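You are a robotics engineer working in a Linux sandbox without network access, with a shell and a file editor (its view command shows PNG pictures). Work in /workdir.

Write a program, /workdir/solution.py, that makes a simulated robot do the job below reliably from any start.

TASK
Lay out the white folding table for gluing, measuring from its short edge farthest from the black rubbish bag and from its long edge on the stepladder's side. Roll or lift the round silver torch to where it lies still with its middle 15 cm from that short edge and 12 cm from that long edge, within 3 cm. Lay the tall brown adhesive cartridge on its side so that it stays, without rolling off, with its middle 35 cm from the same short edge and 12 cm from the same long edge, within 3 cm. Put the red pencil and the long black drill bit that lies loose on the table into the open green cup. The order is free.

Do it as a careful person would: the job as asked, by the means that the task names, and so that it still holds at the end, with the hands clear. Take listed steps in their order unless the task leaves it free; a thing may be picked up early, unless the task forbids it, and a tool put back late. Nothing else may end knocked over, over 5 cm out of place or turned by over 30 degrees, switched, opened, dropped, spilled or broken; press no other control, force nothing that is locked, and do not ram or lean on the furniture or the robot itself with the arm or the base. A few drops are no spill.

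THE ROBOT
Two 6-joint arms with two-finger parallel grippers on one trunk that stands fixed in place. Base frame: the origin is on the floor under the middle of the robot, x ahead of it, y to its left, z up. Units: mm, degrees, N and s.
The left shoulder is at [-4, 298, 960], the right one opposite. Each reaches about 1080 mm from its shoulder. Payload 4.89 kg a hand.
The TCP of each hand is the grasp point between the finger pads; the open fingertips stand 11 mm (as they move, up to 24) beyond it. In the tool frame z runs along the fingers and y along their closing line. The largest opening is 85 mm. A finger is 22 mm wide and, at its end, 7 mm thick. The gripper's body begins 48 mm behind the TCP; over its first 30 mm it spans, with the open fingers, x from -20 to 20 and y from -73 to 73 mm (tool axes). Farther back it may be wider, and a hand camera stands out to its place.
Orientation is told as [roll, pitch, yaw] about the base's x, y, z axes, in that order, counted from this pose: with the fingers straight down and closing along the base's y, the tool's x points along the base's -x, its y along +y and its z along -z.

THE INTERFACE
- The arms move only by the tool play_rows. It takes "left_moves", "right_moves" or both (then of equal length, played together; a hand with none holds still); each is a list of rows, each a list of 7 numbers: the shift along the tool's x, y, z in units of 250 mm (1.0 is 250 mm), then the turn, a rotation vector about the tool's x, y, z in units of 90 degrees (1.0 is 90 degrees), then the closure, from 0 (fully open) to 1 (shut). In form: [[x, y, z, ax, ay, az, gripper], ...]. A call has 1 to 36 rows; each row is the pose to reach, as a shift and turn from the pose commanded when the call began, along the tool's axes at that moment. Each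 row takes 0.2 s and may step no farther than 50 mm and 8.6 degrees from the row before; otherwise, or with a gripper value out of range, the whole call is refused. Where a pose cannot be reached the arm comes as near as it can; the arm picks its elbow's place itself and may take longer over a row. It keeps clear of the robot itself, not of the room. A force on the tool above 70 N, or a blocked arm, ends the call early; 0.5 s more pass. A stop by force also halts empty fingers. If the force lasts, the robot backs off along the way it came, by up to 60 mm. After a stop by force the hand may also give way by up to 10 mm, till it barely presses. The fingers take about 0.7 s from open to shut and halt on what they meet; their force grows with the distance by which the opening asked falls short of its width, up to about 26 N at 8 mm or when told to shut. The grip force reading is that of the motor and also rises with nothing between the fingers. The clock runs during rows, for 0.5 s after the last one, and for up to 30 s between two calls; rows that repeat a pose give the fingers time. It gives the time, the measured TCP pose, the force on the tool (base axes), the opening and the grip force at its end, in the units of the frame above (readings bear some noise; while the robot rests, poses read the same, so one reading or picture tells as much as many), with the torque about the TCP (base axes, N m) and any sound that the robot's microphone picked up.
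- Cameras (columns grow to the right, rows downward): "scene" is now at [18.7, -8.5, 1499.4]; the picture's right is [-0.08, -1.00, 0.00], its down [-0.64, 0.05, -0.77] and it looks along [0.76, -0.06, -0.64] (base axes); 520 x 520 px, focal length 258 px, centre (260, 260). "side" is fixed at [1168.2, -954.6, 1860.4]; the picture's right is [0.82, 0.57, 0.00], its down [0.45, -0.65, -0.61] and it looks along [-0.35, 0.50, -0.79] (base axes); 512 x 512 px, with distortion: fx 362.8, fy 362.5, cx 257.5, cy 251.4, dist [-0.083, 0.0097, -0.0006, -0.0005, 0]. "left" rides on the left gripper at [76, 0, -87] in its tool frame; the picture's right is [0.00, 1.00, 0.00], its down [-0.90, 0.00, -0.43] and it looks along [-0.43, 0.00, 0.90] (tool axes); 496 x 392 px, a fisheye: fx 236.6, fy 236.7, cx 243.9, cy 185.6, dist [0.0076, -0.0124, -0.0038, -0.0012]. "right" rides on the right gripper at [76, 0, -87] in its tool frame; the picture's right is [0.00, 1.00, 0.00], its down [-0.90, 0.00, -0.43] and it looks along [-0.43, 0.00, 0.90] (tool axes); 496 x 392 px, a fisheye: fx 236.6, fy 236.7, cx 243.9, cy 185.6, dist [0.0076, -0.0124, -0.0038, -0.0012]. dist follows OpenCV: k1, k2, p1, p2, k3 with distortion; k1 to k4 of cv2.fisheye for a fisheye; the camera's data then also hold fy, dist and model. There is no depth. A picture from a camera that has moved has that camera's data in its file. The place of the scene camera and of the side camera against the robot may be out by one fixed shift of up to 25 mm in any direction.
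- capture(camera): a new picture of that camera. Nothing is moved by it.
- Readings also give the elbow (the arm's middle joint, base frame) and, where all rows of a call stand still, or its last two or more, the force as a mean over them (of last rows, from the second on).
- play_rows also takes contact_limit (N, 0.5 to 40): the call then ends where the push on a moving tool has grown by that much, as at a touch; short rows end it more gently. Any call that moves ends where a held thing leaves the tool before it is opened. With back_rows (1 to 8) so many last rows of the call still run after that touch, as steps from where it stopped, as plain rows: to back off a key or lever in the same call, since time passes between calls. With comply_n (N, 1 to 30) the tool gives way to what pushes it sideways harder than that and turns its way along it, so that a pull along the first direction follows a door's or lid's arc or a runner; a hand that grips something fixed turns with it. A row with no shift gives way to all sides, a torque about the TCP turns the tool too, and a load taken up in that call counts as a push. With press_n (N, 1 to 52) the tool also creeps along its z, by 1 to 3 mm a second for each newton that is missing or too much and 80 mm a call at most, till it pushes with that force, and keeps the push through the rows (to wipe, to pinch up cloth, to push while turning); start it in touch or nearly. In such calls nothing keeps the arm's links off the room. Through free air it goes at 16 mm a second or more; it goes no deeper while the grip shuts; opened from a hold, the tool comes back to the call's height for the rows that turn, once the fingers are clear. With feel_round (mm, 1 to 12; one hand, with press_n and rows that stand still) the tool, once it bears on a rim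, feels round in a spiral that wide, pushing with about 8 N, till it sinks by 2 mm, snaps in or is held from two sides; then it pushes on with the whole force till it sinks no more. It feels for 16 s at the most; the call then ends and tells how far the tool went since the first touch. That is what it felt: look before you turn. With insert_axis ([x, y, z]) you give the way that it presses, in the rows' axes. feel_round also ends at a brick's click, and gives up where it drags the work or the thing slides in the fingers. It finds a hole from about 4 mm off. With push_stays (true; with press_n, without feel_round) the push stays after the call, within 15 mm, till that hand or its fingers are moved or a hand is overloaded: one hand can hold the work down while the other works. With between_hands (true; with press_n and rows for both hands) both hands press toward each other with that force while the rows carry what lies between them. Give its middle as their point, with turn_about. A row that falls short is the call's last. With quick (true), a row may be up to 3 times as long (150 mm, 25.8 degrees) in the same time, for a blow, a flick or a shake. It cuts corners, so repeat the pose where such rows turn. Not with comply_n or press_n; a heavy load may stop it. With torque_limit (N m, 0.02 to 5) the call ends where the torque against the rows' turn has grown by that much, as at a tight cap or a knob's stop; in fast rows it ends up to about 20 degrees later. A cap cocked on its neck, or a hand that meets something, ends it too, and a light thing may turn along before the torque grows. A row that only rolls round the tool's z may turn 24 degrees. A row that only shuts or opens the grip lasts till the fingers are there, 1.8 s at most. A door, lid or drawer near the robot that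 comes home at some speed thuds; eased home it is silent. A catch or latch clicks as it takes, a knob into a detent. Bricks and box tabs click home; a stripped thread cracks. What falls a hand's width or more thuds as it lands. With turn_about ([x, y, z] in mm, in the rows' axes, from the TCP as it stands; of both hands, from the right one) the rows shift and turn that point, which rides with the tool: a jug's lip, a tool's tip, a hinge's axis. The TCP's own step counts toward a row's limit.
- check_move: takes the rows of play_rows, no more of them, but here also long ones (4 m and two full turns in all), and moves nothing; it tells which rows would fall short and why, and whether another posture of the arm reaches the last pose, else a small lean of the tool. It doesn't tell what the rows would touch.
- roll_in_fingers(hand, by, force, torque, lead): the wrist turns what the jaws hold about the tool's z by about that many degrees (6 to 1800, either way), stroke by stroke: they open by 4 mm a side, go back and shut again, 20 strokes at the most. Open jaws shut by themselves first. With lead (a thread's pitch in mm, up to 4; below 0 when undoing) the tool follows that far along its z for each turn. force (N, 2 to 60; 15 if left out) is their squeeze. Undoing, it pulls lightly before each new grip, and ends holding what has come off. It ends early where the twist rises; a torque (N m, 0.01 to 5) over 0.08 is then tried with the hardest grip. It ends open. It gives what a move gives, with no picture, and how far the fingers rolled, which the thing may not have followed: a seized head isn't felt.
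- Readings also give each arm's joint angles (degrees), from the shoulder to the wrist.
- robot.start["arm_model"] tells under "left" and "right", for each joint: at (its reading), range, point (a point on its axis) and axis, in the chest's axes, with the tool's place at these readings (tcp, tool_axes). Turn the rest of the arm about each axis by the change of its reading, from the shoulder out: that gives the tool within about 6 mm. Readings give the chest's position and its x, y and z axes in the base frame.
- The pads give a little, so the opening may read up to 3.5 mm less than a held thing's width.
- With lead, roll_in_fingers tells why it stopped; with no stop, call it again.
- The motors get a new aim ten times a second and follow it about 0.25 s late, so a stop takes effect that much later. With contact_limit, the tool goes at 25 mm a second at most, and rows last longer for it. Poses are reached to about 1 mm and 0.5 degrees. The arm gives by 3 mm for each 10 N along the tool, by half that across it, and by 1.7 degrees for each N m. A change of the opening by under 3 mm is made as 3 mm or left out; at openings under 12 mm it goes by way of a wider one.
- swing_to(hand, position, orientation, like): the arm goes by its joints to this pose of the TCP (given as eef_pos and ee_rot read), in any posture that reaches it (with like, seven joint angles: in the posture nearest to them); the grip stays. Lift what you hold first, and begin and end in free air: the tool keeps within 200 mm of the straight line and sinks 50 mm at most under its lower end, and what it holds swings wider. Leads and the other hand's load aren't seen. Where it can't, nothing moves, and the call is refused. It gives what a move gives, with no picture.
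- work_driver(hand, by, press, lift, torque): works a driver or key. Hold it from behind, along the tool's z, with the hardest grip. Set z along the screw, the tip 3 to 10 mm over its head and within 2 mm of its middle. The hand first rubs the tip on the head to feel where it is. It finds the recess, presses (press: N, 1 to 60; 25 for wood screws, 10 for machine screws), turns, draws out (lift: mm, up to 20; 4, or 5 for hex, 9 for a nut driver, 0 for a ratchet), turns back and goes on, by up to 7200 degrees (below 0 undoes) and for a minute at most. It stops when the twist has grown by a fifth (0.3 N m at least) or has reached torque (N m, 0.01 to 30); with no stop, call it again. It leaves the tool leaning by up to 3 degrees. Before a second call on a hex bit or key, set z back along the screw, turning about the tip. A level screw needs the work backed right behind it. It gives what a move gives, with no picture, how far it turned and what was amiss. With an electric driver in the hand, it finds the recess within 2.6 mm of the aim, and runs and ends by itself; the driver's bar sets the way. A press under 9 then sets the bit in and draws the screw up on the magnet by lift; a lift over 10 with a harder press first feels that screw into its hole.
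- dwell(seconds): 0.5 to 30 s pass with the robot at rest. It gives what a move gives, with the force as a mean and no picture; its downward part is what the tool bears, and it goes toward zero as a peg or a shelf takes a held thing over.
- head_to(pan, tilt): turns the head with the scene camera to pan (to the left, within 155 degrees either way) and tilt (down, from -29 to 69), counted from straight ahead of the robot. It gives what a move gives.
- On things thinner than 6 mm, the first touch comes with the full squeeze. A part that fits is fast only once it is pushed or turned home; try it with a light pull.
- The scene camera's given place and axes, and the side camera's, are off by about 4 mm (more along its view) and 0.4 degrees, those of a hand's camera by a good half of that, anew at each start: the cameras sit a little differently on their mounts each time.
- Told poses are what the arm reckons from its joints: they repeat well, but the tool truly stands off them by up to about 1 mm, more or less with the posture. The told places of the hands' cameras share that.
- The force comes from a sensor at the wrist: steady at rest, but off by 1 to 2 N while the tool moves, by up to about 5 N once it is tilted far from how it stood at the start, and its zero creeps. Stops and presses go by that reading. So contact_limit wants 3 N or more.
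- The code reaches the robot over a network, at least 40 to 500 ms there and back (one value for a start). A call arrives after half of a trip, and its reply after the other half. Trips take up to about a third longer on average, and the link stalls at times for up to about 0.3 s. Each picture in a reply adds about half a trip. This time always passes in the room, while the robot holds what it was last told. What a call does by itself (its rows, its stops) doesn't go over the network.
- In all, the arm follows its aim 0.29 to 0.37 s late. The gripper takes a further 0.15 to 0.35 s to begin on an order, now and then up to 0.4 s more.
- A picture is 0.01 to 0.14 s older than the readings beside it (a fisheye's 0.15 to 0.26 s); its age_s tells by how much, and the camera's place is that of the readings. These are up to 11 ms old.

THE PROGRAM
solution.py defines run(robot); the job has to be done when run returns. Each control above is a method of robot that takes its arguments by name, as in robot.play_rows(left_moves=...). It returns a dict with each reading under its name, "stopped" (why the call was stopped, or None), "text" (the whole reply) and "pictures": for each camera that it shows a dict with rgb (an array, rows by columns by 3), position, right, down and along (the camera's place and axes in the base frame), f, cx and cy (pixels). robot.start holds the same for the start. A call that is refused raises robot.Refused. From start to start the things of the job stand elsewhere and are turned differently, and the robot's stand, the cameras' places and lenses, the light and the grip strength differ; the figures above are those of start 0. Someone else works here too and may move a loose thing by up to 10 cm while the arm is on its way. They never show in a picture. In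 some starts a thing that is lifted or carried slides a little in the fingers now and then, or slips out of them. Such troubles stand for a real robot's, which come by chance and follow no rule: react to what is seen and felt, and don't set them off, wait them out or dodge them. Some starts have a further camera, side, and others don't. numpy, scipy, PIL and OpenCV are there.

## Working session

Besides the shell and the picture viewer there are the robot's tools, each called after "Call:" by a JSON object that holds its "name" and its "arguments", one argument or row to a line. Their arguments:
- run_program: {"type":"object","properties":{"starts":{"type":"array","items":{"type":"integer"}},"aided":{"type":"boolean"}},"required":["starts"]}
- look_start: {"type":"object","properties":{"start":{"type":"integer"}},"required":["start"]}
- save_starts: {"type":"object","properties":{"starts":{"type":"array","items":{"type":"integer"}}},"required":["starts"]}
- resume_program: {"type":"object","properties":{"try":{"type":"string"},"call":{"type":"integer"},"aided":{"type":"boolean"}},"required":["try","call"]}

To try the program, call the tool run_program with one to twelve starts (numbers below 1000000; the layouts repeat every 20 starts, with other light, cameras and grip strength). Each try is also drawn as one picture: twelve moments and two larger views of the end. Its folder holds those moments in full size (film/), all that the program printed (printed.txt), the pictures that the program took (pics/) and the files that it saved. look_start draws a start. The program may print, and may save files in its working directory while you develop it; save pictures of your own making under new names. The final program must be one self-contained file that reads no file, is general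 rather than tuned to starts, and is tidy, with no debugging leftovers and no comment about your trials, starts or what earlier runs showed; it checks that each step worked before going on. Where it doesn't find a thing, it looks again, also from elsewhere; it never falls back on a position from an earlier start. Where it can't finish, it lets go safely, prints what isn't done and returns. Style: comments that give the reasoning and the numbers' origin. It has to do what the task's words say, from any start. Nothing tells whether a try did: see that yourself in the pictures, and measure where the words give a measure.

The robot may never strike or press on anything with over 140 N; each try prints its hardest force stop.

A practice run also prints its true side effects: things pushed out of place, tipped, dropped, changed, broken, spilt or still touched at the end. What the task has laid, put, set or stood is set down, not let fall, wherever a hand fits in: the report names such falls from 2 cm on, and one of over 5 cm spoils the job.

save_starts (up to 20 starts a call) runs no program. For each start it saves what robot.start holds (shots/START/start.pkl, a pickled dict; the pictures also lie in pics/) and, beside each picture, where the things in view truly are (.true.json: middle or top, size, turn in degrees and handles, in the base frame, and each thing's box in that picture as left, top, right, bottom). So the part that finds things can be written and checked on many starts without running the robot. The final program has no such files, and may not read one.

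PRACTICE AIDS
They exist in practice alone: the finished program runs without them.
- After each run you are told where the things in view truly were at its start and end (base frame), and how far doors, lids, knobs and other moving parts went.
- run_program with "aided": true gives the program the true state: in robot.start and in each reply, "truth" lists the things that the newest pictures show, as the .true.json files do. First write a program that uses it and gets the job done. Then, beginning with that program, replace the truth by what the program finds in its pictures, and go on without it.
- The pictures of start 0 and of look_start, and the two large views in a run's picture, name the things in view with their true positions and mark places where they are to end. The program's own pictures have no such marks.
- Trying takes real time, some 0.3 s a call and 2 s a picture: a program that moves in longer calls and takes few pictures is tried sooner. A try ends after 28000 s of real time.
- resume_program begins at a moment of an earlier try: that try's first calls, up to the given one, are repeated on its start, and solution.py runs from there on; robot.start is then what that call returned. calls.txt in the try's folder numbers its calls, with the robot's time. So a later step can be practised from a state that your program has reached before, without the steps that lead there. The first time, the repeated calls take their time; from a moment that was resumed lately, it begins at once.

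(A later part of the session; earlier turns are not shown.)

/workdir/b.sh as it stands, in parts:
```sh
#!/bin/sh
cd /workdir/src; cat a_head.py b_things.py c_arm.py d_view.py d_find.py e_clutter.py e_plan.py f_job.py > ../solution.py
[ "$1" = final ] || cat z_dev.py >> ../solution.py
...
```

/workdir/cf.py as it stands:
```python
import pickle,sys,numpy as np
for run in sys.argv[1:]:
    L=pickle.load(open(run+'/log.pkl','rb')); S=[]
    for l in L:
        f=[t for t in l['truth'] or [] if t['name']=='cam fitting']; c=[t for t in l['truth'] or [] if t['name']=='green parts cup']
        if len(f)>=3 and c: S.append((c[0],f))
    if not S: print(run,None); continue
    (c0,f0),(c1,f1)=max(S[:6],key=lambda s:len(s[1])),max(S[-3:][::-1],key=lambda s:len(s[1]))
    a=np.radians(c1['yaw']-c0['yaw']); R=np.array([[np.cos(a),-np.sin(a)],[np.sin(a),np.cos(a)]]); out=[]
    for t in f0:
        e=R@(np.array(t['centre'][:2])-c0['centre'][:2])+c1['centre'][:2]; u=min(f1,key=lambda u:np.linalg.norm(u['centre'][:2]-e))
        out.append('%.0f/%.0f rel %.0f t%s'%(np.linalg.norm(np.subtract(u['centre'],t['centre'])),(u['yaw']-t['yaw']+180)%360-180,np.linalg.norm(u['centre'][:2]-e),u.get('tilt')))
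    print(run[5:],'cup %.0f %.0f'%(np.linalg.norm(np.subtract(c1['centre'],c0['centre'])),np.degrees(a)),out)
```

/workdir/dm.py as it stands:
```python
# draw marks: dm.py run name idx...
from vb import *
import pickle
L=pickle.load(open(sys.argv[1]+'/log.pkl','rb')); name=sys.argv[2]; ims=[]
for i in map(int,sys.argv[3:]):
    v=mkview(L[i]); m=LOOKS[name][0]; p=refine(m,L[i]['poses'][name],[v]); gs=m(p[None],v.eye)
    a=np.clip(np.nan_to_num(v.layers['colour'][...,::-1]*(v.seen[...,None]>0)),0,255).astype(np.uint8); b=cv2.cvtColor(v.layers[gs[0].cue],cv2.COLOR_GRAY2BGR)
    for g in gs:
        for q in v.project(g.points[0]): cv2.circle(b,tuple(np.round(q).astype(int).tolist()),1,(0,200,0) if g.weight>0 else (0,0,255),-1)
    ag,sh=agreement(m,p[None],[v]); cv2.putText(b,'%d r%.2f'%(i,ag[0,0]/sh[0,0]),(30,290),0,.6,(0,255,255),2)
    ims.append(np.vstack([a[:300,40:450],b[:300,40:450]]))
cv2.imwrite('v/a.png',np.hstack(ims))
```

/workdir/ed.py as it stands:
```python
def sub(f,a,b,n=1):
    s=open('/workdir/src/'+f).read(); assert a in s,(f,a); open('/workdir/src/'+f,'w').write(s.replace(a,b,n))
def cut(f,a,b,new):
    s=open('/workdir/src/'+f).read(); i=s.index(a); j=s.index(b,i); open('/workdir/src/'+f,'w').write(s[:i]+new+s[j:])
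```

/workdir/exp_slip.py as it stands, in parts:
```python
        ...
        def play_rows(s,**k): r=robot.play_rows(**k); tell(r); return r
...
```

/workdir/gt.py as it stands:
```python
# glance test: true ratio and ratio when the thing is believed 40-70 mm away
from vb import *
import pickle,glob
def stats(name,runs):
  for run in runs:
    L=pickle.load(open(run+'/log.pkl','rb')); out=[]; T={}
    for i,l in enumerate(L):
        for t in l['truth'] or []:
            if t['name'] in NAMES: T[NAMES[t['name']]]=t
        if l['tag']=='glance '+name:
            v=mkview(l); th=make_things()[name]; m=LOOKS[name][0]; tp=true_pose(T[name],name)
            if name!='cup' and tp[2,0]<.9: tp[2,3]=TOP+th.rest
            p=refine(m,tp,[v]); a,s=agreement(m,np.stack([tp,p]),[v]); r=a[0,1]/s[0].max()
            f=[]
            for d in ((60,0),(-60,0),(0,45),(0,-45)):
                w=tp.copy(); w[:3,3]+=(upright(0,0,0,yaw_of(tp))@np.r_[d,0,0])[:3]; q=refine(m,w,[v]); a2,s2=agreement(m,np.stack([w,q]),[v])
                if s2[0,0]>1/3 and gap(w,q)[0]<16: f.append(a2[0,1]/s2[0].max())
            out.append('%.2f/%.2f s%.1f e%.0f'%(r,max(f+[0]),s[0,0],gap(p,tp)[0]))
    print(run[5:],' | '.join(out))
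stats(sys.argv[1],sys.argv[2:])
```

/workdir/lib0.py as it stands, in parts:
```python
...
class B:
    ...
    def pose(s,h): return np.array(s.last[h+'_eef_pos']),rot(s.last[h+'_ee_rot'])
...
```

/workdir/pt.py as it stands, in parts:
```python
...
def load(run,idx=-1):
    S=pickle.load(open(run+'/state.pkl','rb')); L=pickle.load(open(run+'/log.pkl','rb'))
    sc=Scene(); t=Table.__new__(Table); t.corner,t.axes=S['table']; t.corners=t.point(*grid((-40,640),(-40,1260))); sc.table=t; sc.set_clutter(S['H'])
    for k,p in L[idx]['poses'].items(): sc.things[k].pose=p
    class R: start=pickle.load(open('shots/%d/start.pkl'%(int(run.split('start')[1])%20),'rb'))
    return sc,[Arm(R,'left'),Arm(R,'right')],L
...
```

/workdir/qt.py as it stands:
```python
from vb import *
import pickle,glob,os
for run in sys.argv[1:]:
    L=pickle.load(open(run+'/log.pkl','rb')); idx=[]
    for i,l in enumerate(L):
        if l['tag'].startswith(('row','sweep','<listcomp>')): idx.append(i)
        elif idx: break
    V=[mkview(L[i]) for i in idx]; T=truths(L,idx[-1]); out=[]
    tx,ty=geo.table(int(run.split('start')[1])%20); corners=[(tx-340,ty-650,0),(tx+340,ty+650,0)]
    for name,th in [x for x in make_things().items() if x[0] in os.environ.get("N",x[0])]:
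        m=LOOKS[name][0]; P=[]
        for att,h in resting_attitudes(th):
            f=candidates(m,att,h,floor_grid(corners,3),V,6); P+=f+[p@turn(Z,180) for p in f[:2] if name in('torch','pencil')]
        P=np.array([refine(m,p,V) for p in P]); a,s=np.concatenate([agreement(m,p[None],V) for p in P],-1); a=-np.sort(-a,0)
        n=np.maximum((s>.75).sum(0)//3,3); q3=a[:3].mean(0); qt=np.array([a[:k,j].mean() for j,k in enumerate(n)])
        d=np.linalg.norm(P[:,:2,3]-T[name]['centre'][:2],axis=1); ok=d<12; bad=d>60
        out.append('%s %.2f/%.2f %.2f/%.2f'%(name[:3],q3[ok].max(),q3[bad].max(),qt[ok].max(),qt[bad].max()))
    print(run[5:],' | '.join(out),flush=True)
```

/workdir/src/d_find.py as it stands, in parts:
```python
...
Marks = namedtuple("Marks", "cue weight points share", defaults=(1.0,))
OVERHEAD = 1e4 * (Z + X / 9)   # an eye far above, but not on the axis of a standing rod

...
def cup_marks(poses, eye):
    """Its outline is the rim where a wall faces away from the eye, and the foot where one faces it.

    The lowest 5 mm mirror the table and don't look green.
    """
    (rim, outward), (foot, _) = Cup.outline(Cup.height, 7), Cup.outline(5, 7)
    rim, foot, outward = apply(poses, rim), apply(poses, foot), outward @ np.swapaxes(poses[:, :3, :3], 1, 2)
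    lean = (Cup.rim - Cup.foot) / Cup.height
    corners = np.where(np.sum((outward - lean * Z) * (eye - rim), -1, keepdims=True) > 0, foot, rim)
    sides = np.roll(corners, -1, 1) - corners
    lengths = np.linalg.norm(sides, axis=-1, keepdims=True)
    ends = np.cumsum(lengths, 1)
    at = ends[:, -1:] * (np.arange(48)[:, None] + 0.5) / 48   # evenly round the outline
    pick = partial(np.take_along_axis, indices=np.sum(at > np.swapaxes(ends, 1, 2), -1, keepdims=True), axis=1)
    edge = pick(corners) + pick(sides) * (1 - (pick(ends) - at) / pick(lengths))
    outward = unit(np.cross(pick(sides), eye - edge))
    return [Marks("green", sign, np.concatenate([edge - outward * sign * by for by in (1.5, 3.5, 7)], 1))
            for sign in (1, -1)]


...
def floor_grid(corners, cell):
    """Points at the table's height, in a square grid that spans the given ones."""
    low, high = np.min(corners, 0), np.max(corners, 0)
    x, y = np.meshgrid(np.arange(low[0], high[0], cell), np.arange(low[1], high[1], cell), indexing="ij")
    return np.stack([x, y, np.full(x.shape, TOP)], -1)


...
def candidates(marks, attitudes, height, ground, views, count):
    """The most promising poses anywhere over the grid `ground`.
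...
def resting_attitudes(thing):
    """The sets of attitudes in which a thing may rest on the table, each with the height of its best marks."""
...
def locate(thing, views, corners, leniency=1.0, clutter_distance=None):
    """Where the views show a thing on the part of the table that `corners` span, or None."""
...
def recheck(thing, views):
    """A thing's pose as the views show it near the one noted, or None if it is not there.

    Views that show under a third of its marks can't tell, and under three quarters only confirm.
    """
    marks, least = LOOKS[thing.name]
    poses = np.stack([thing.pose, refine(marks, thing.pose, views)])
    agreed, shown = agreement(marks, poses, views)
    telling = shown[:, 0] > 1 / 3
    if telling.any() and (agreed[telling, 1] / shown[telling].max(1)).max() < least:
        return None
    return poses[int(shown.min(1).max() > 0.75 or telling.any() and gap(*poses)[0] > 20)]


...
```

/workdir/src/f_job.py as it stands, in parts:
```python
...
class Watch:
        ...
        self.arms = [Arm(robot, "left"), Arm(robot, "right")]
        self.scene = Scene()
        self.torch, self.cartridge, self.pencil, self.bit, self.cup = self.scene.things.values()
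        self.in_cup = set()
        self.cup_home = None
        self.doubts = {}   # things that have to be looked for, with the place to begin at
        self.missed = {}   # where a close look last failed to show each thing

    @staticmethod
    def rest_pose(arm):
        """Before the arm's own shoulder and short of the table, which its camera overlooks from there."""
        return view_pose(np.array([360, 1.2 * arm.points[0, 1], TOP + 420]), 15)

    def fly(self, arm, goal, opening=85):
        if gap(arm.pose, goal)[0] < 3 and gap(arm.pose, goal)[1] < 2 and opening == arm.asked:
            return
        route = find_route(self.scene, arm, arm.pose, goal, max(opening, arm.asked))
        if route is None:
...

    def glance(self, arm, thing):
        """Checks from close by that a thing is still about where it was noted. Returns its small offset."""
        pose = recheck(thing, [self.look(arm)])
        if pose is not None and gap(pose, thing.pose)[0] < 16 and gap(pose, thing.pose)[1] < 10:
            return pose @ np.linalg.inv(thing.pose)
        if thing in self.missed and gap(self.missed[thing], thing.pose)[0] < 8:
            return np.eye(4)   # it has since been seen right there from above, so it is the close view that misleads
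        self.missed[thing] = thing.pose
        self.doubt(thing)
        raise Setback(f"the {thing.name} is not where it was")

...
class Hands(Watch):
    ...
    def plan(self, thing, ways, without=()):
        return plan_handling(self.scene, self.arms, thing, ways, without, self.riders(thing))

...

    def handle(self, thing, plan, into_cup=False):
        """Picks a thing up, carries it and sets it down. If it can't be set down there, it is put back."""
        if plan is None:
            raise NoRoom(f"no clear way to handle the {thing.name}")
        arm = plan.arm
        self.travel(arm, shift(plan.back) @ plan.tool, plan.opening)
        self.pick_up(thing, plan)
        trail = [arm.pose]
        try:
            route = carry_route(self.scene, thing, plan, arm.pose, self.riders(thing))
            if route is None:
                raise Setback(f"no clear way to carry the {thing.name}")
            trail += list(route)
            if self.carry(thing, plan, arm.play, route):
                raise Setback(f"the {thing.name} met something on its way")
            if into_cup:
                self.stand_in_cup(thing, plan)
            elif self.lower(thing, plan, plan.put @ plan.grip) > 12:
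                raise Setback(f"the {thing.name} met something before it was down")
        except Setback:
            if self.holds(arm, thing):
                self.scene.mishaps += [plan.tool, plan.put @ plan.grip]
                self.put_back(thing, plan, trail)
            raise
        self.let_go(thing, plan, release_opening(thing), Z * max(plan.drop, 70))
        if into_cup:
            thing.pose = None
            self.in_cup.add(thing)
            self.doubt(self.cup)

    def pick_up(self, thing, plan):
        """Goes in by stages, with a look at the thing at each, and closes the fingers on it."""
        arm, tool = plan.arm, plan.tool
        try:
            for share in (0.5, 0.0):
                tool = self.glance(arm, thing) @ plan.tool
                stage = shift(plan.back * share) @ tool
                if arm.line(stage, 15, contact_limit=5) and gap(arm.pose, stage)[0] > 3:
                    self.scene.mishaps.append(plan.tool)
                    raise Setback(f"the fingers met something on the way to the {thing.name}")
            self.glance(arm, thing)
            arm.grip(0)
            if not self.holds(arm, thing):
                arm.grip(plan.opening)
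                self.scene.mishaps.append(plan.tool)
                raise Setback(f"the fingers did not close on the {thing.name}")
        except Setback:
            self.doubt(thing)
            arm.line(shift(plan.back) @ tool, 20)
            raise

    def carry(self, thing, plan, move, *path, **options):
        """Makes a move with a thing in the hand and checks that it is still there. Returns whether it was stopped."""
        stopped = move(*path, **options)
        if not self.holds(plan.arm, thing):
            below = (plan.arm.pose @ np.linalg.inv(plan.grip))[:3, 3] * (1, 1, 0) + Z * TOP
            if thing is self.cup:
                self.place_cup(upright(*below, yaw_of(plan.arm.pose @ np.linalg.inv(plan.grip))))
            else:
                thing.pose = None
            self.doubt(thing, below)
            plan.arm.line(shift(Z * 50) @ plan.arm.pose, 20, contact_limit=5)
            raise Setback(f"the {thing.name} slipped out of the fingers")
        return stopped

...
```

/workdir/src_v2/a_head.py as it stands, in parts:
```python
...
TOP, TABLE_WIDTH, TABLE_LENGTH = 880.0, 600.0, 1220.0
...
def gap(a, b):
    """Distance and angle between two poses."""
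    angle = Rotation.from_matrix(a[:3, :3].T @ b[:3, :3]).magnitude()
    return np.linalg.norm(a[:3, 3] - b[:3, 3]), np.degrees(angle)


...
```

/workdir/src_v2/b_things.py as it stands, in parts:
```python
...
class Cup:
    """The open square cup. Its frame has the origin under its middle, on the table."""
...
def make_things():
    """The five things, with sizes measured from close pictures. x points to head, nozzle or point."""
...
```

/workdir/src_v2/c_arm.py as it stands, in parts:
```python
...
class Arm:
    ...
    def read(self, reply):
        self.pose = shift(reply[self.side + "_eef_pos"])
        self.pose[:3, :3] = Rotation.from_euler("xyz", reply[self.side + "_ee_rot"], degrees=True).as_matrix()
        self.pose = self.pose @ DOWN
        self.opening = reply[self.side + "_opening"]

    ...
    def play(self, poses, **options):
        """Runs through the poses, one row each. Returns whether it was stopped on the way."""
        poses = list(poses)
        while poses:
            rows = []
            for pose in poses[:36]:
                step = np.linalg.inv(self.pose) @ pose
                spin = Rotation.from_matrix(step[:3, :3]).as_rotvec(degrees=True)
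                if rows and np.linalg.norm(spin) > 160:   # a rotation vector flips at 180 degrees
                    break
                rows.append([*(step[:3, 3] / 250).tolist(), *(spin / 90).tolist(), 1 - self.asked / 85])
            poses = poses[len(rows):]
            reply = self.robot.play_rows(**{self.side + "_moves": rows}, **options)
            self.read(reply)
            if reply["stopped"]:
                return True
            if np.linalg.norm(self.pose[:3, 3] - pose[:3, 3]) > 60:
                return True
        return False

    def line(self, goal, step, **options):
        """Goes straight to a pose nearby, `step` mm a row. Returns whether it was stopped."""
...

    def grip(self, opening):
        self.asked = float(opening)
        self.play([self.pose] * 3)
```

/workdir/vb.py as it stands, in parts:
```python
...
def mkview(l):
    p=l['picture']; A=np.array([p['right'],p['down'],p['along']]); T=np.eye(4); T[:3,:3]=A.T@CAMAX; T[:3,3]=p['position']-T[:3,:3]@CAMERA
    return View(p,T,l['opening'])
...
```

View /workdir/v/a1.png

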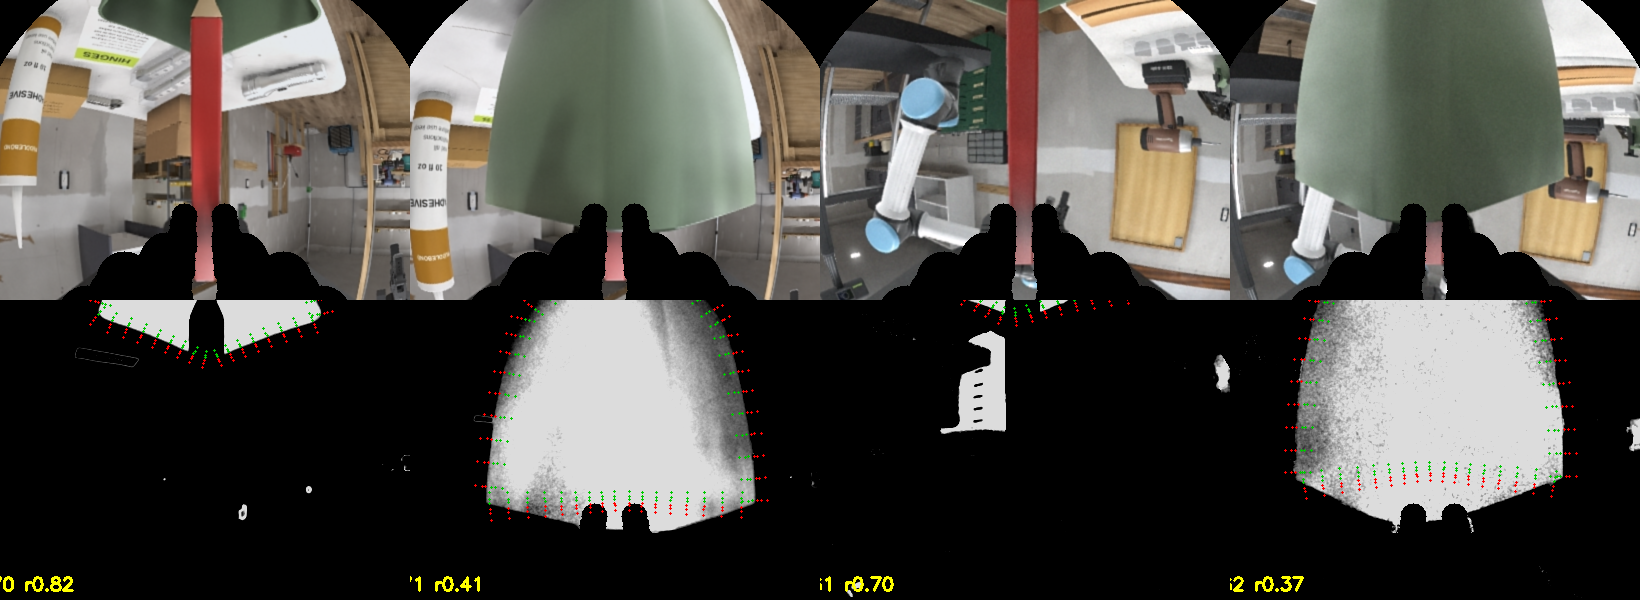

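View /workdir/v/a2.png

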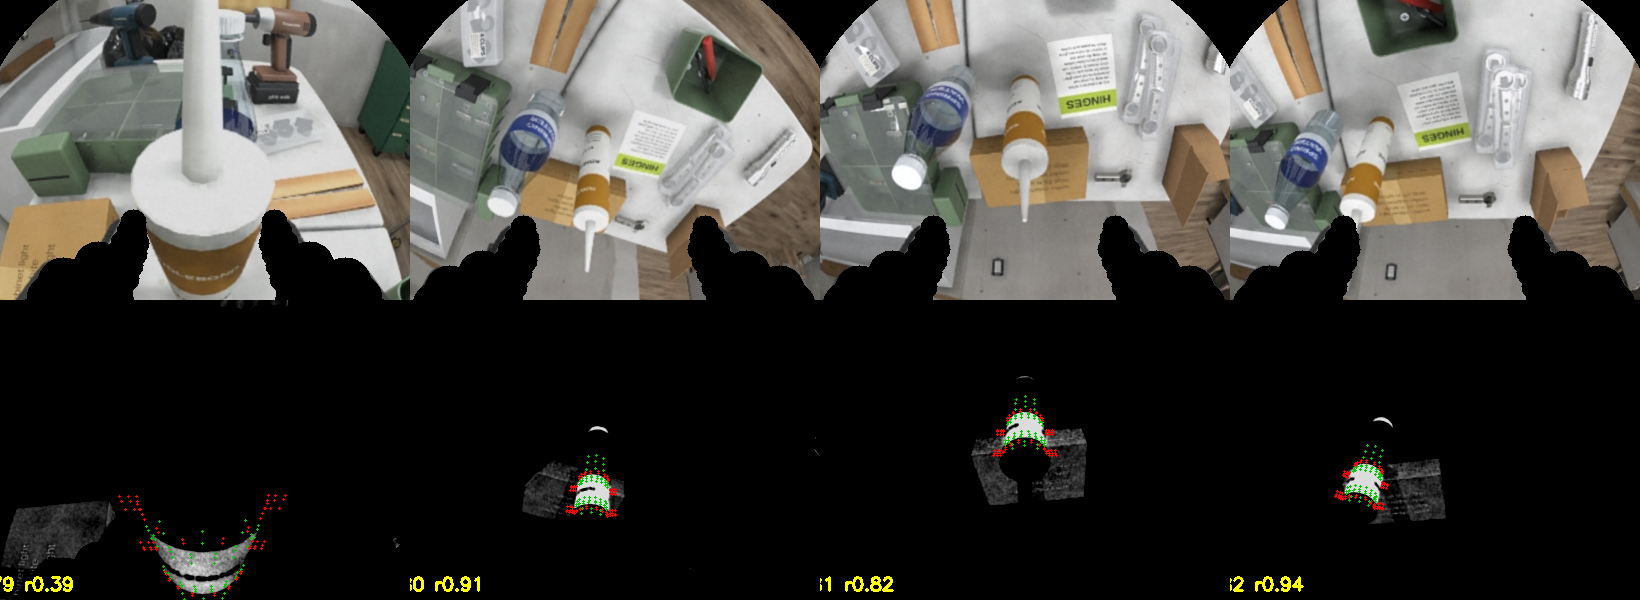

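```bash
cd /workdir && python - <<'E'
from ed import *
sub('d_find.py','OVERHEAD = 1e4 * (Z + X / 9)   # an eye far above, but not on the axis of a standing rod',"OVERHEAD = 1e4 * (Z - X / 9)   # an eye far above, a little to the robot's side")
cut('d_find.py','    corners = np.where(np.sum((outward - lean','    ends = np.cumsum','''    facing = np.sum((outward - lean * Z) * (eye - rim), -1, keepdims=True) > 0
    corners = np.where(facing, foot, rim)
    sides = np.roll(corners, -1, 1) - corners
    lengths = np.linalg.norm(sides, axis=-1, keepdims=True)
    if eye[2] < TOP + Cup.height:   # from below, the far rim is hidden
        lengths = lengths * (facing | np.roll(facing, -1, 1)) + 1e-6
''')
E
python - <<'E'
from vb import *
import pickle
L=pickle.load(open('runs/016_start28/log.pkl','rb')); V=[mkview(L[i]) for i in (80,81,82)]; th=make_things()['cartridge']; p=L[80]['poses']['cartridge'][:3,3]
print(locate(th,V,[p-180,p+180])[:3,3],p)
for att,h in resting_attitudes(th): print([c[:3,3].round() for c in candidates(cartridge_marks,att,h,floor_grid([p-180,p+180],3),V,3)])
E
python gt.py cup runs/016_start2[2568] runs/016_start4*; N=cartridge python qt.py runs/016_start2[258]; python dm.py runs/016_start22 pencil 84 85 86
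```

```text
[ 888.5157017  -102.02638577 1022.5       ] [ 887.0157017  -102.52638577 1022.5       ]
[array([965., -31., 904.]), array([962.,   5., 904.]), array([ 812., -127.,  904.])]
[array([ 899., -103., 1022.]), array([ 707., -139., 1022.]), array([ 707., -136., 1022.])]
016_start22 0.90/0.40 s1.0 e7 | 0.77/0.43 s0.8 e4 | 0.79/0.22 s0.4 e9 | 0.46/0.29 s0.7 e6 | 0.77/0.34 s0.9 e3 | 0.77/0.44 s0.9 e3 | 0.66/0.50 s0.8 e4 | 0.97/0.42 s0.7 e1 | 0.98/0.40 s0.6 e0 | 0.82/0.23 s0.9 e2 | 0.69/0.39 s0.9 e2 | 0.77/0.48 s0.8 e3
016_start25 0.94/0.29 s0.6 e1 | 0.97/0.44 s0.6 e1 | 0.89/0.39 s0.7 e1 | 0.96/0.40 s0.6 e1 | 0.69/0.33 s0.9 e3 | 0.65/0.39 s0.9 e3 | 0.69/0.34 s0.8 e3 | 0.80/0.34 s1.0 e1 | 0.74/0.29 s0.9 e1 | 0.76/0.40 s0.8 e2
016_start26 0.86/0.38 s1.0 e5 | 0.72/0.38 s0.8 e4 | 0.12/0.09 s0.1 e6 | 0.81/0.52 s0.5 e5 | 0.83/0.35 s0.9 e5 | 0.77/0.38 s0.9 e4 | 0.77/0.55 s0.8 e5 | 0.85/0.35 s0.9 e5 | 0.78/0.36 s0.9 e4 | 0.76/0.54 s0.8 e5
016_start28 0.87/0.38 s1.0 e4 | 0.69/0.35 s0.8 e3 | 0.48/0.10 s0.2 e9 | 0.60/0.43 s0.6 e6 | 0.05/0.00 s0.1 e9 | 0.79/0.14 s0.5 e2
016_start44 0.87/0.42 s1.0 e4 | 0.72/0.39 s0.8 e5 | 0.96/0.46 s0.6 e1 | 1.00/0.45 s0.6 e0 | 0.86/0.31 s1.0 e1 | 0.77/0.37 s0.9 e0 | 0.75/0.45 s0.8 e2 | 0.78/0.30 s0.9 e3 | 0.74/0.28 s0.9 e3 | 0.69/0.44 s0.8 e3
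016_start49 0.85/0.36 s1.0 e3 | 0.83/0.46 s0.8 e3 | 0.83/0.43 s0.9 e3 | 0.70/0.33 s0.9 e3 | 0.77/0.31 s0.9 e2 | 0.76/0.39 s0.9 e3 | 0.77/0.48 s0.8 e4 | 0.80/0.22 s0.9 e1 | 0.82/0.38 s0.9 e2 | 0.82/0.54 s0.8 e2
016_start22 car 0.94/0.16 0.90/0.13
016_start25 car 0.94/0.09 0.90/0.09
016_start28 car 0.96/0.10 0.94/0.09
```

View /workdir/v/a.png

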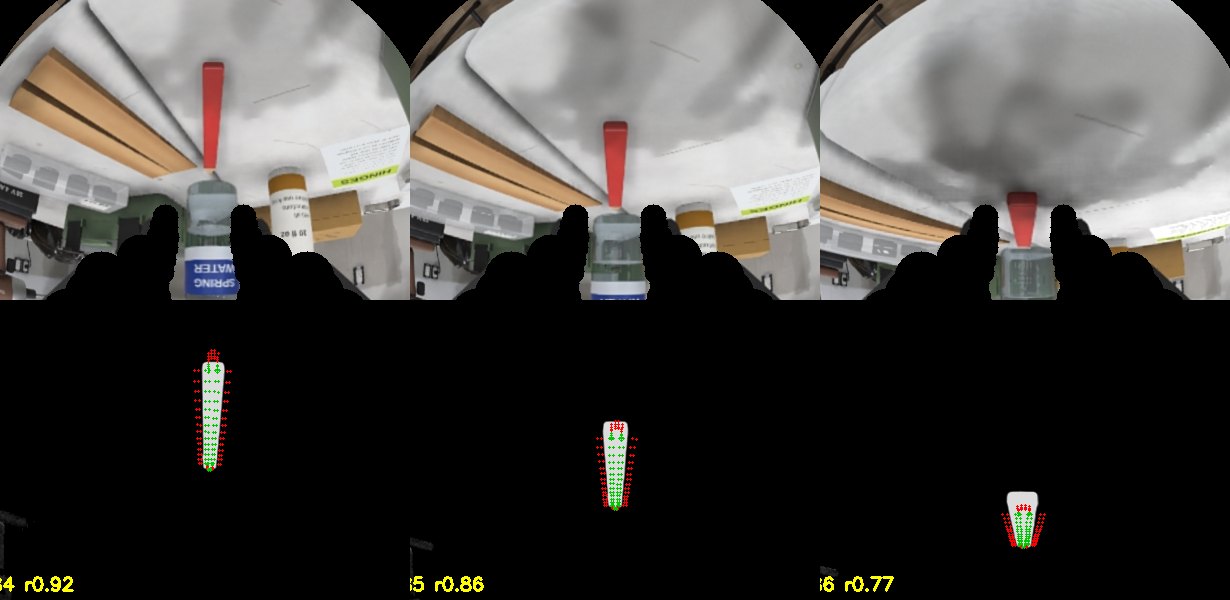

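```bash
cd /workdir && for r in runs/01[3-6]_start*; do grep -A14 "^HANDLE cup" $r/log.txt | grep " 3r " | grep -o " o [0-9.]*" | head -1; done | tr '\n' ' '; echo; for n in torch bit pencil cartridge cup; do echo -n "$n: "; for r in runs/01[3-6]_start*; do sed -n "/^HANDLE $n/,/look_round/p" $r/log.txt | grep "^   #.*[0-9]r " | awk '/ 3r /&&!/ 5  $/{c++} c%2==1' | grep -o " o [0-9.]*"; done | cut -c4- | sort -n | uniq -c | awk '{printf "%s ",$2}' | cut -c1-200; echo; done; python cf.py runs/016_start44 2>&1 | tail -5
```

```text
 o 2.8  o 2.9  o 2.8  o 22.9  o 2.9  o 2.9  o 2.9  o 2.8  o 2.8 
torch: 29.4 29.6 29.7 29.9 30.0 30.1 

bit: 7.5 7.6 7.7 7.8 

pencil: 0.0 13.9 14.0 14.1 33.9 84.8 85.1 85.2 

cartridge: 46.2 46.4 46.5 46.8 47.1 47.2 47.3 47.5 47.6 47.7 58.9 59.2 67.3 84.8 85.3 

cup: 2.7 2.8 2.9 14.8 22.9 85.3 

016_start44 cup 145 0 ['151/-10 rel 22 t0', '151/-11 rel 11 t0', '144/-1 rel 1 t0', '121/-11 rel 27 t0']
```

```bash
cd /workdir && python - <<'E'
from ed import *
sub('c_arm.py','''            reply = self.robot.play_rows(**{self.side + "_moves": rows}, **options)
            self.read(reply)
            if reply["stopped"]:
                return True
            if np.linalg.norm(self.pose[:3, 3] - pose[:3, 3]) > 60:
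                return True
        return False
''','''            try:
                reply = self.robot.play_rows(**{self.side + "_moves": rows}, **options)
            except self.robot.Refused:
                return True
            self.read(reply)
            if reply["stopped"] or gap(self.pose, last)[0] > 15:
                return True
        return False
''')
sub('c_arm.py','            poses = poses[len(rows):]\n','            last, poses = poses[len(rows) - 1], poses[len(rows):]\n')
sub('c_arm.py','''    def grip(self, opening):
        self.asked = float(opening)
        self.play([self.pose] * 3)
''','''    def grip(self, opening):
        self.asked = float(opening)
        self.play([self.pose] * 3)

    @property
    def holding(self):
        """Whether there is anything between the shut fingers; the thinnest is the cup's wall of 3 mm."""
        return self.opening > 1.4
''')
cut('f_job.py','''    @staticmethod
    def holds(''','    def handle(','')
sub('f_job.py','            if self.holds(arm, thing):\n                self.scene.mishaps +=','            if arm.holding:\n                self.scene.mishaps +=')
sub('f_job.py','            if not self.holds(arm, thing):\n                arm.grip(plan.opening)','            if abs(arm.opening - thing.thickness) > 1.5 + thing.thickness / 8:\n                arm.grip(plan.opening)')
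sub('f_job.py','        if not self.holds(plan.arm, thing):','        if not plan.arm.holding:')
sub('f_job.py','''    def glance(self, arm, thing):
        """Checks from close by that a thing is still about where it was noted. Returns its small offset."""''','''    def glance(self, arm, thing, within=16):
        """Checks from close by that a thing is still about where it was noted. Returns its small offset."""''')
sub('f_job.py','gap(pose, thing.pose)[0] < 16 and','gap(pose, thing.pose)[0] < within and')
sub('f_job.py','''            self.glance(arm, thing)
            arm.grip(0)''','''            self.glance(arm, thing, within=25)   # from here it is seen nearly end on, which hides its length
            arm.grip(0)''')
sub('d_find.py','return poses[int(shown.min(1).max() > 0.75 or','return poses[int(shown.min(1).max(initial=0) > 0.75 or')
E
./b.sh; python - <<'E'
from vb import *
th=make_things()['torch']; th.pose=np.eye(4); print(recheck(th,[]))
E
grep -h "STOP" runs/01[3-6]_start*/log.txt | sed 's/.*STOP//; s/row [0-9]*/row/; s/left\|right/H/' | sort | uniq -c; python - <<'E'
# how far from the last row does a full (36-row) call end?
import re,glob
print(sum(' 36r ' in l for f in glob.glob('/workdir/runs/01[3-6]_*/log.txt') for l in open(f)))
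E
```

```text
[[1. 0. 0. 0.]
 [0. 1. 0. 0.]
 [0. 0. 1. 0.]
 [0. 0. 0. 1.]]
     28  stopped in row (H hand): the force on the tool changed 
     46  stopped in row (H hand): the force on the tool changed  
      3  stopped in row (H hand): the held thing left the tool;  
11
```

Call:
{"name": "run_program", "arguments": {
  "starts": [32,53,35,36,37,38],
  "aided": true
}}

```text
start 32: the program ran to its end; ended at 346 s after 188 calls; force stops 0; side effects: none; picture: runs/018_start32/film.png
truly, at the start (base frame, mm): torch middle [768.0, 304.0, 902.0], turned 0.0 degrees; folding table top [894.0, -200.0, 880.0], turned -90.0 degrees; adhesive cartridge middle [908.0, -101.0, 1022.0], turned -63.0 degrees; carpenter pencil middle [780.0, -130.0, 883.0], turned -177.0 degrees; green parts cup middle [658.0, -33.0, 935.0], turned 74.0 degrees; twist drill bit middle [617.0, -500.0, 884.0], turned 83.0 degrees
truly, at the end (base frame, mm): torch middle [718.0, 263.0, 902.0], turned 0.0 degrees; folding table top [894.0, -200.0, 880.0], turned -90.0 degrees; adhesive cartridge middle [702.0, 58.0, 904.0], turned -130.0 degrees; carpenter pencil middle [660.0, -16.0, 940.0], turned 133.0 degrees; green parts cup middle [658.0, -33.0, 935.0], turned 74.0 degrees; twist drill bit middle [658.0, -33.0, 900.0], turned 119.0 degrees; impact driver middle [730.0, -550.0, 1018.0], turned 10.0 degrees; impact driver trigger middle [763.0, -544.0, 1025.0], slid to -0.0 (shut 0.0, open 8.0); impact driver chuck middle [809.0, -536.0, 1071.0], turned to 0.0 degrees (shut 0.0, open 360.0); impact driver battery middle [735.0, -549.0, 908.0], turned 10.0 degrees
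truly, parts that move: impact driver trigger slides from 0 (shut) to 8 (open) mm: -0 at the start, -0 to -0 on the way, -0 at the end; impact driver chuck turns from 0 (shut) to 360 (open) degrees: 0 at the start, 0 to 0 on the way, 0 at the end; open hinge carton front flap turns from 0 (shut) to 120 (open) degrees: 62 at the start, 61.8 to 62 on the way, 61.8 at the end; impact driver direction switch slides from 0 (shut) to 7 (open) mm: 0 at the start, 0 to 0 on the way, 0 at the end; open hinge carton right flap turns from 0 (shut) to 120 (open) degrees: 92 at the start, 92 to 92 on the way, 92 at the end; impact driver battery release catch turns from 0 (shut) to 14 (open) degrees: -0 at the start, -0 to -0 on the way, -0 at the end; organizer right latch turns from 0 (shut) to 60 (open) degrees: 0 at the start, 0 to 0 on the way, 0 at the end; organizer left latch turns from 0 (shut) to 60 (open) degrees: 0 at the start, 0 to 0 on the way, 0 at the end
The table is laid out.

start 53: the program ran to its end; ended at 527 s after 260 calls; force stops 0; side effects: none; picture: runs/018_start53/film.png
truly, at the start (base frame, mm): torch middle [777.0, 277.0, 902.0], turned 0.0 degrees; folding table top [894.0, -150.0, 880.0], turned -90.0 degrees; adhesive cartridge middle [919.0, -55.0, 1022.0], turned 180.0 degrees; carpenter pencil middle [654.0, -66.0, 883.0], turned 2.0 degrees; green parts cup middle [727.0, 23.0, 935.0], turned 172.0 degrees; twist drill bit middle [620.0, -396.0, 884.0], turned -85.0 degrees; cedar shim middle [710.0, -185.0, 884.0], turned 6.0 degrees
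truly, at the end (base frame, mm): torch middle [717.0, 311.0, 902.0], turned 0.0 degrees; folding table top [894.0, -150.0, 880.0], turned -90.0 degrees; adhesive cartridge middle [704.0, 106.0, 904.0], turned -110.0 degrees; carpenter pencil middle [724.0, -9.0, 938.0], turned 134.0 degrees; green parts cup middle [723.0, 2.0, 935.0], turned 171.0 degrees; twist drill bit middle [724.0, 2.0, 900.0], turned -54.0 degrees; impact driver middle [730.0, -500.0, 1018.0], turned 10.0 degrees; impact driver direction switch middle [741.0, -502.0, 1039.0], slid to 0.0 (shut 0.0, open 7.0); impact driver chuck middle [809.0, -486.0, 1071.0], turned to 0.0 degrees (shut 0.0, open 360.0); impact driver battery middle [735.0, -499.0, 908.0], turned 10.0 degrees
truly, parts that move: impact driver direction switch slides from 0 (shut) to 7 (open) mm: 0 at the start, 0 to 0 on the way, 0 at the end; impact driver trigger slides from 0 (shut) to 8 (open) mm: -0 at the start, -0 to -0 on the way, -0 at the end; impact driver chuck turns from 0 (shut) to 360 (open) degrees: 0 at the start, 0 to 0 on the way, 0 at the end; open hinge carton front flap turns from 0 (shut) to 120 (open) degrees: 62 at the start, 61.7 to 62 on the way, 61.7 at the end; organizer left latch turns from 0 (shut) to 60 (open) degrees: 0 at the start, 0 to 0 on the way, 0 at the end; open hinge carton right flap turns from 0 (shut) to 120 (open) degrees: 92 at the start, 92 to 92 on the way, 92 at the end; impact driver battery release catch turns from 0 (shut) to 14 (open) degrees: -0 at the start, -0 to -0 on the way, -0 at the end; organizer right latch turns from 0 (shut) to 60 (open) degrees: 0 at the start, 0 to 0 on the way, 0 at the end
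Trying again: the bit slipped out of the fingers.
Trying again: the pencil slipped out of the fingers.
The table is laid out.

start 35: the program ran to its end; ended at 501 s after 231 calls; force stops 0; side effects: none; picture: runs/018_start35/film.png
truly, at the start (base frame, mm): torch middle [765.0, 259.0, 902.0], turned 0.0 degrees; adhesive cartridge middle [920.0, -104.0, 1022.0], turned 114.0 degrees; carpenter pencil middle [738.0, -164.0, 883.0], turned -20.0 degrees; green parts cup middle [707.0, -20.0, 935.0], turned -72.0 degrees; twist drill bit middle [625.0, -410.0, 884.0], turned -86.0 degrees
truly, at the end (base frame, mm): torch middle [722.0, 258.0, 902.0], turned -1.0 degrees; folding table top [894.0, -200.0, 880.0], turned -90.0 degrees; adhesive cartridge middle [710.0, 53.0, 903.0], turned -120.0 degrees; carpenter pencil middle [691.0, -46.0, 950.0], turned 63.0 degrees; green parts cup middle [692.0, -43.0, 935.0], turned -72.0 degrees; twist drill bit middle [692.0, -43.0, 900.0], turned -117.0 degrees; impact driver middle [730.0, -550.0, 1018.0], turned 10.0 degrees; impact driver direction switch middle [741.0, -552.0, 1039.0], slid to 0.0 (shut 0.0, open 7.0); impact driver trigger middle [763.0, -544.0, 1025.0], slid to -0.0 (shut 0.0, open 8.0); impact driver chuck middle [809.0, -536.0, 1071.0], turned to 0.0 degrees (shut 0.0, open 360.0); impact driver battery middle [735.0, -549.0, 908.0], turned 10.0 degrees
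truly, parts that move: impact driver direction switch slides from 0 (shut) to 7 (open) mm: 0 at the start, 0 to 0 on the way, 0 at the end; impact driver trigger slides from 0 (shut) to 8 (open) mm: -0 at the start, -0 to -0 on the way, -0 at the end; impact driver chuck turns from 0 (shut) to 360 (open) degrees: 0 at the start, 0 to 0 on the way, 0 at the end; open hinge carton front flap turns from 0 (shut) to 120 (open) degrees: 62 at the start, 61.8 to 62 on the way, 61.8 at the end; organizer left latch turns from 0 (shut) to 60 (open) degrees: 0 at the start, 0 to 0 on the way, 0 at the end; open hinge carton right flap turns from 0 (shut) to 120 (open) degrees: 92 at the start, 92 to 92 on the way, 92 at the end; impact driver battery release catch turns from 0 (shut) to 14 (open) degrees: -0 at the start, -0 to -0 on the way, -0 at the end; organizer right latch turns from 0 (shut) to 60 (open) degrees: 0 at the start, 0 to 0 on the way, 0 at the end
The table is laid out.

start 36: the program ran to its end; ended at 445 s after 251 calls; force stops 0; side effects: none; picture: runs/018_start36/film.png
truly, at the start (base frame, mm): torch middle [764.0, 382.0, 902.0], turned 0.0 degrees; folding table top [894.0, -150.0, 880.0], turned -90.0 degrees; adhesive cartridge middle [917.0, -52.0, 1022.0], turned 47.0 degrees; carpenter pencil middle [738.0, -114.0, 883.0], turned -20.0 degrees; green parts cup middle [705.0, -1.0, 935.0], turned -24.0 degrees; twist drill bit middle [634.0, -551.0, 884.0], turned 96.0 degrees
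truly, at the end (base frame, mm): torch middle [715.0, 313.0, 902.0], turned 0.0 degrees; folding table top [894.0, -150.0, 880.0], turned -90.0 degrees; adhesive cartridge middle [704.0, 101.0, 904.0], turned 55.0 degrees; carpenter pencil middle [698.0, 12.0, 940.0], turned -70.0 degrees; green parts cup middle [703.0, 0.0, 935.0], turned -25.0 degrees; twist drill bit middle [703.0, 0.0, 900.0], turned -160.0 degrees; impact driver middle [730.0, -500.0, 1018.0], turned 10.0 degrees; impact driver direction switch middle [741.0, -502.0, 1039.0], slid to 0.0 (shut 0.0, open 7.0); impact driver trigger middle [763.0, -494.0, 1025.0], slid to -0.0 (shut 0.0, open 8.0); impact driver chuck middle [809.0, -486.0, 1071.0], turned to 0.0 degrees (shut 0.0, open 360.0); impact driver battery middle [735.0, -499.0, 908.0], turned 10.0 degrees
truly, parts that move: impact driver direction switch slides from 0 (shut) to 7 (open) mm: 0 at the start, 0 to 0 on the way, 0 at the end; impact driver trigger slides from 0 (shut) to 8 (open) mm: -0 at the start, -0 to -0 on the way, -0 at the end; impact driver chuck turns from 0 (shut) to 360 (open) degrees: 0 at the start, 0 to 0 on the way, 0 at the end; open hinge carton front flap turns from 0 (shut) to 120 (open) degrees: 62 at the start, 61.8 to 62 on the way, 61.8 at the end; organizer left latch turns from 0 (shut) to 60 (open) degrees: 0 at the start, 0 to 0 on the way, 0 at the end; open hinge carton right flap turns from 0 (shut) to 120 (open) degrees: 92 at the start, 92 to 92 on the way, 92 at the end; impact driver battery release catch turns from 0 (shut) to 14 (open) degrees: -0 at the start, -0 to -0 on the way, -0 at the end; organizer right latch turns from 0 (shut) to 60 (open) degrees: 0 at the start, 0 to 0 on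 the way, 0 at the end
The table is laid out.

start 37: the program ran to its end; ended at 452 s after 230 calls; force stops 0; side effects: none; picture: runs/018_start37/film.png
truly, at the start (base frame, mm): torch middle [751.0, 371.0, 902.0], turned 0.0 degrees; folding table top [894.0, -150.0, 880.0], turned -90.0 degrees; adhesive cartridge middle [923.0, -53.0, 1022.0], turned -50.0 degrees; carpenter pencil middle [738.0, -114.0, 883.0], turned -20.0 degrees; green parts cup middle [646.0, -12.0, 935.0], turned 93.0 degrees; twist drill bit middle [625.0, -360.0, 884.0], turned -86.0 degrees; cedar shim middle [710.0, -185.0, 884.0], turned 6.0 degrees; cedar shim middle [715.0, -225.0, 884.0], turned 9.0 degrees
truly, at the end (base frame, mm): torch middle [718.0, 315.0, 902.0], turned 0.0 degrees; folding table top [894.0, -150.0, 880.0], turned -90.0 degrees; adhesive cartridge middle [705.0, 108.0, 903.0], turned 45.0 degrees; carpenter pencil middle [627.0, -68.0, 960.0], turned 49.0 degrees; green parts cup middle [647.0, -43.0, 935.0], turned 94.0 degrees; twist drill bit middle [648.0, -43.0, 897.0], turned -131.0 degrees; impact driver middle [730.0, -500.0, 1018.0], turned 10.0 degrees; impact driver direction switch middle [741.0, -502.0, 1039.0], slid to 0.0 (shut 0.0, open 7.0); impact driver trigger middle [763.0, -494.0, 1025.0], slid to -0.0 (shut 0.0, open 8.0); impact driver chuck middle [809.0, -486.0, 1071.0], turned to 0.0 degrees (shut 0.0, open 360.0); impact driver battery middle [735.0, -499.0, 908.0], turned 10.0 degrees
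truly, parts that move: impact driver direction switch slides from 0 (shut) to 7 (open) mm: 0 at the start, 0 to 0 on the way, 0 at the end; impact driver trigger slides from 0 (shut) to 8 (open) mm: -0 at the start, -0 to -0 on the way, -0 at the end; impact driver chuck turns from 0 (shut) to 360 (open) degrees: 0 at the start, 0 to 0 on the way, 0 at the end; open hinge carton front flap turns from 0 (shut) to 120 (open) degrees: 62 at the start, 61.8 to 62 on the way, 61.8 at the end; open hinge carton right flap turns from 0 (shut) to 120 (open) degrees: 92 at the start, 92 to 92 on the way, 92 at the end; impact driver battery release catch turns from 0 (shut) to 14 (open) degrees: -0 at the start, -0 to -0 on the way, -0 at the end; organizer right latch turns from 0 (shut) to 60 (open) degrees: 0 at the start, 0 to 0 on the way, 0 at the end; organizer left latch turns from 0 (shut) to 60 (open) degrees: 0 at the start, 0 to 0 on the way, 0 at the end
The table is laid out.

start 38: the program ran to its end; ended at 388 s after 215 calls; force stops 0; side effects: none; picture: runs/018_start38/film.png
truly, at the start (base frame, mm): torch middle [800.0, 291.0, 902.0], turned 0.0 degrees; folding table top [894.0, -200.0, 880.0], turned -90.0 degrees; adhesive cartridge middle [916.0, -91.0, 1022.0], turned -89.0 degrees; carpenter pencil middle [738.0, -164.0, 883.0], turned -20.0 degrees; green parts cup middle [641.0, -47.0, 935.0], turned -89.0 degrees; twist drill bit middle [625.0, -410.0, 884.0], turned -86.0 degrees
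truly, at the end (base frame, mm): torch middle [717.0, 263.0, 902.0], turned -1.0 degrees; folding table top [894.0, -200.0, 880.0], turned -90.0 degrees; adhesive cartridge middle [700.0, 54.0, 904.0], turned 49.0 degrees; carpenter pencil middle [640.0, -48.0, 950.0], turned 46.0 degrees; green parts cup middle [642.0, -46.0, 935.0], turned -89.0 degrees; twist drill bit middle [642.0, -47.0, 900.0], turned -134.0 degrees; impact driver middle [730.0, -550.0, 1018.0], turned 10.0 degrees; impact driver direction switch middle [741.0, -552.0, 1039.0], slid to 0.0 (shut 0.0, open 7.0); impact driver trigger middle [763.0, -544.0, 1025.0], slid to -0.0 (shut 0.0, open 8.0); impact driver chuck middle [809.0, -536.0, 1071.0], turned to 0.0 degrees (shut 0.0, open 360.0); impact driver battery middle [735.0, -549.0, 908.0], turned 10.0 degrees
truly, parts that move: impact driver direction switch slides from 0 (shut) to 7 (open) mm: 0 at the start, 0 to 0 on the way, 0 at the end; impact driver chuck turns from 0 (shut) to 360 (open) degrees: 0 at the start, 0 to 0 on the way, 0 at the end; open hinge carton front flap turns from 0 (shut) to 120 (open) degrees: 62 at the start, 61.9 to 62 on the way, 61.9 at the end; impact driver trigger slides from 0 (shut) to 8 (open) mm: -0 at the start, -0 to -0 on the way, -0 at the end; open hinge carton right flap turns from 0 (shut) to 120 (open) degrees: 92 at the start, 92 to 92 on the way, 92 at the end; organizer right latch turns from 0 (shut) to 60 (open) degrees: 0 at the start, 0 to 0 on the way, 0 at the end; organizer left latch turns from 0 (shut) to 60 (open) degrees: 0 at the start, 0 to 0 on the way, 0 at the end; impact driver battery release catch turns from 0 (shut) to 14 (open) degrees: -0 at the start, -0 to -0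 on the way, -0 at the end
Trying again: the left hand did not get to where it was sent.
Trying again: the left hand did not get to where it was sent.
Trying again: the left hand did not get to where it was sent.
Trying again: the left hand did not get to where it was sent.
Trying again: the left hand did not get to where it was sent.
Trying again: the left hand did not get to where it was sent.
Trying again: the left hand did not get to where it was sent.
Trying again: the left hand did not get to where it was sent.
Trying again: the left hand did not get to where it was sent.
Trying again: the left hand did not get to where it was sent.
Trying again: the left hand did not get to where it was sent.
Trying again: the left hand did not get to where it was sent.
Trying again: the left hand did not get to where it was sent.
Trying again: the left hand did not get to where it was sent.
Trying again: the left hand did not get to where it was sent.
Trying again: the left hand did not get to where it was sent.
Trying again: the left hand did not get to where it was sent.
Trying again: the left hand did not get to where it was sent.
Trying again: the left hand did not get to where it was sent.
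Trying again: the left hand did not get to where it was sent.
Trying again: the left hand did not get to where it was sent.
Trying again: the left hand did not get to where it was sent.
The table is laid out.
```

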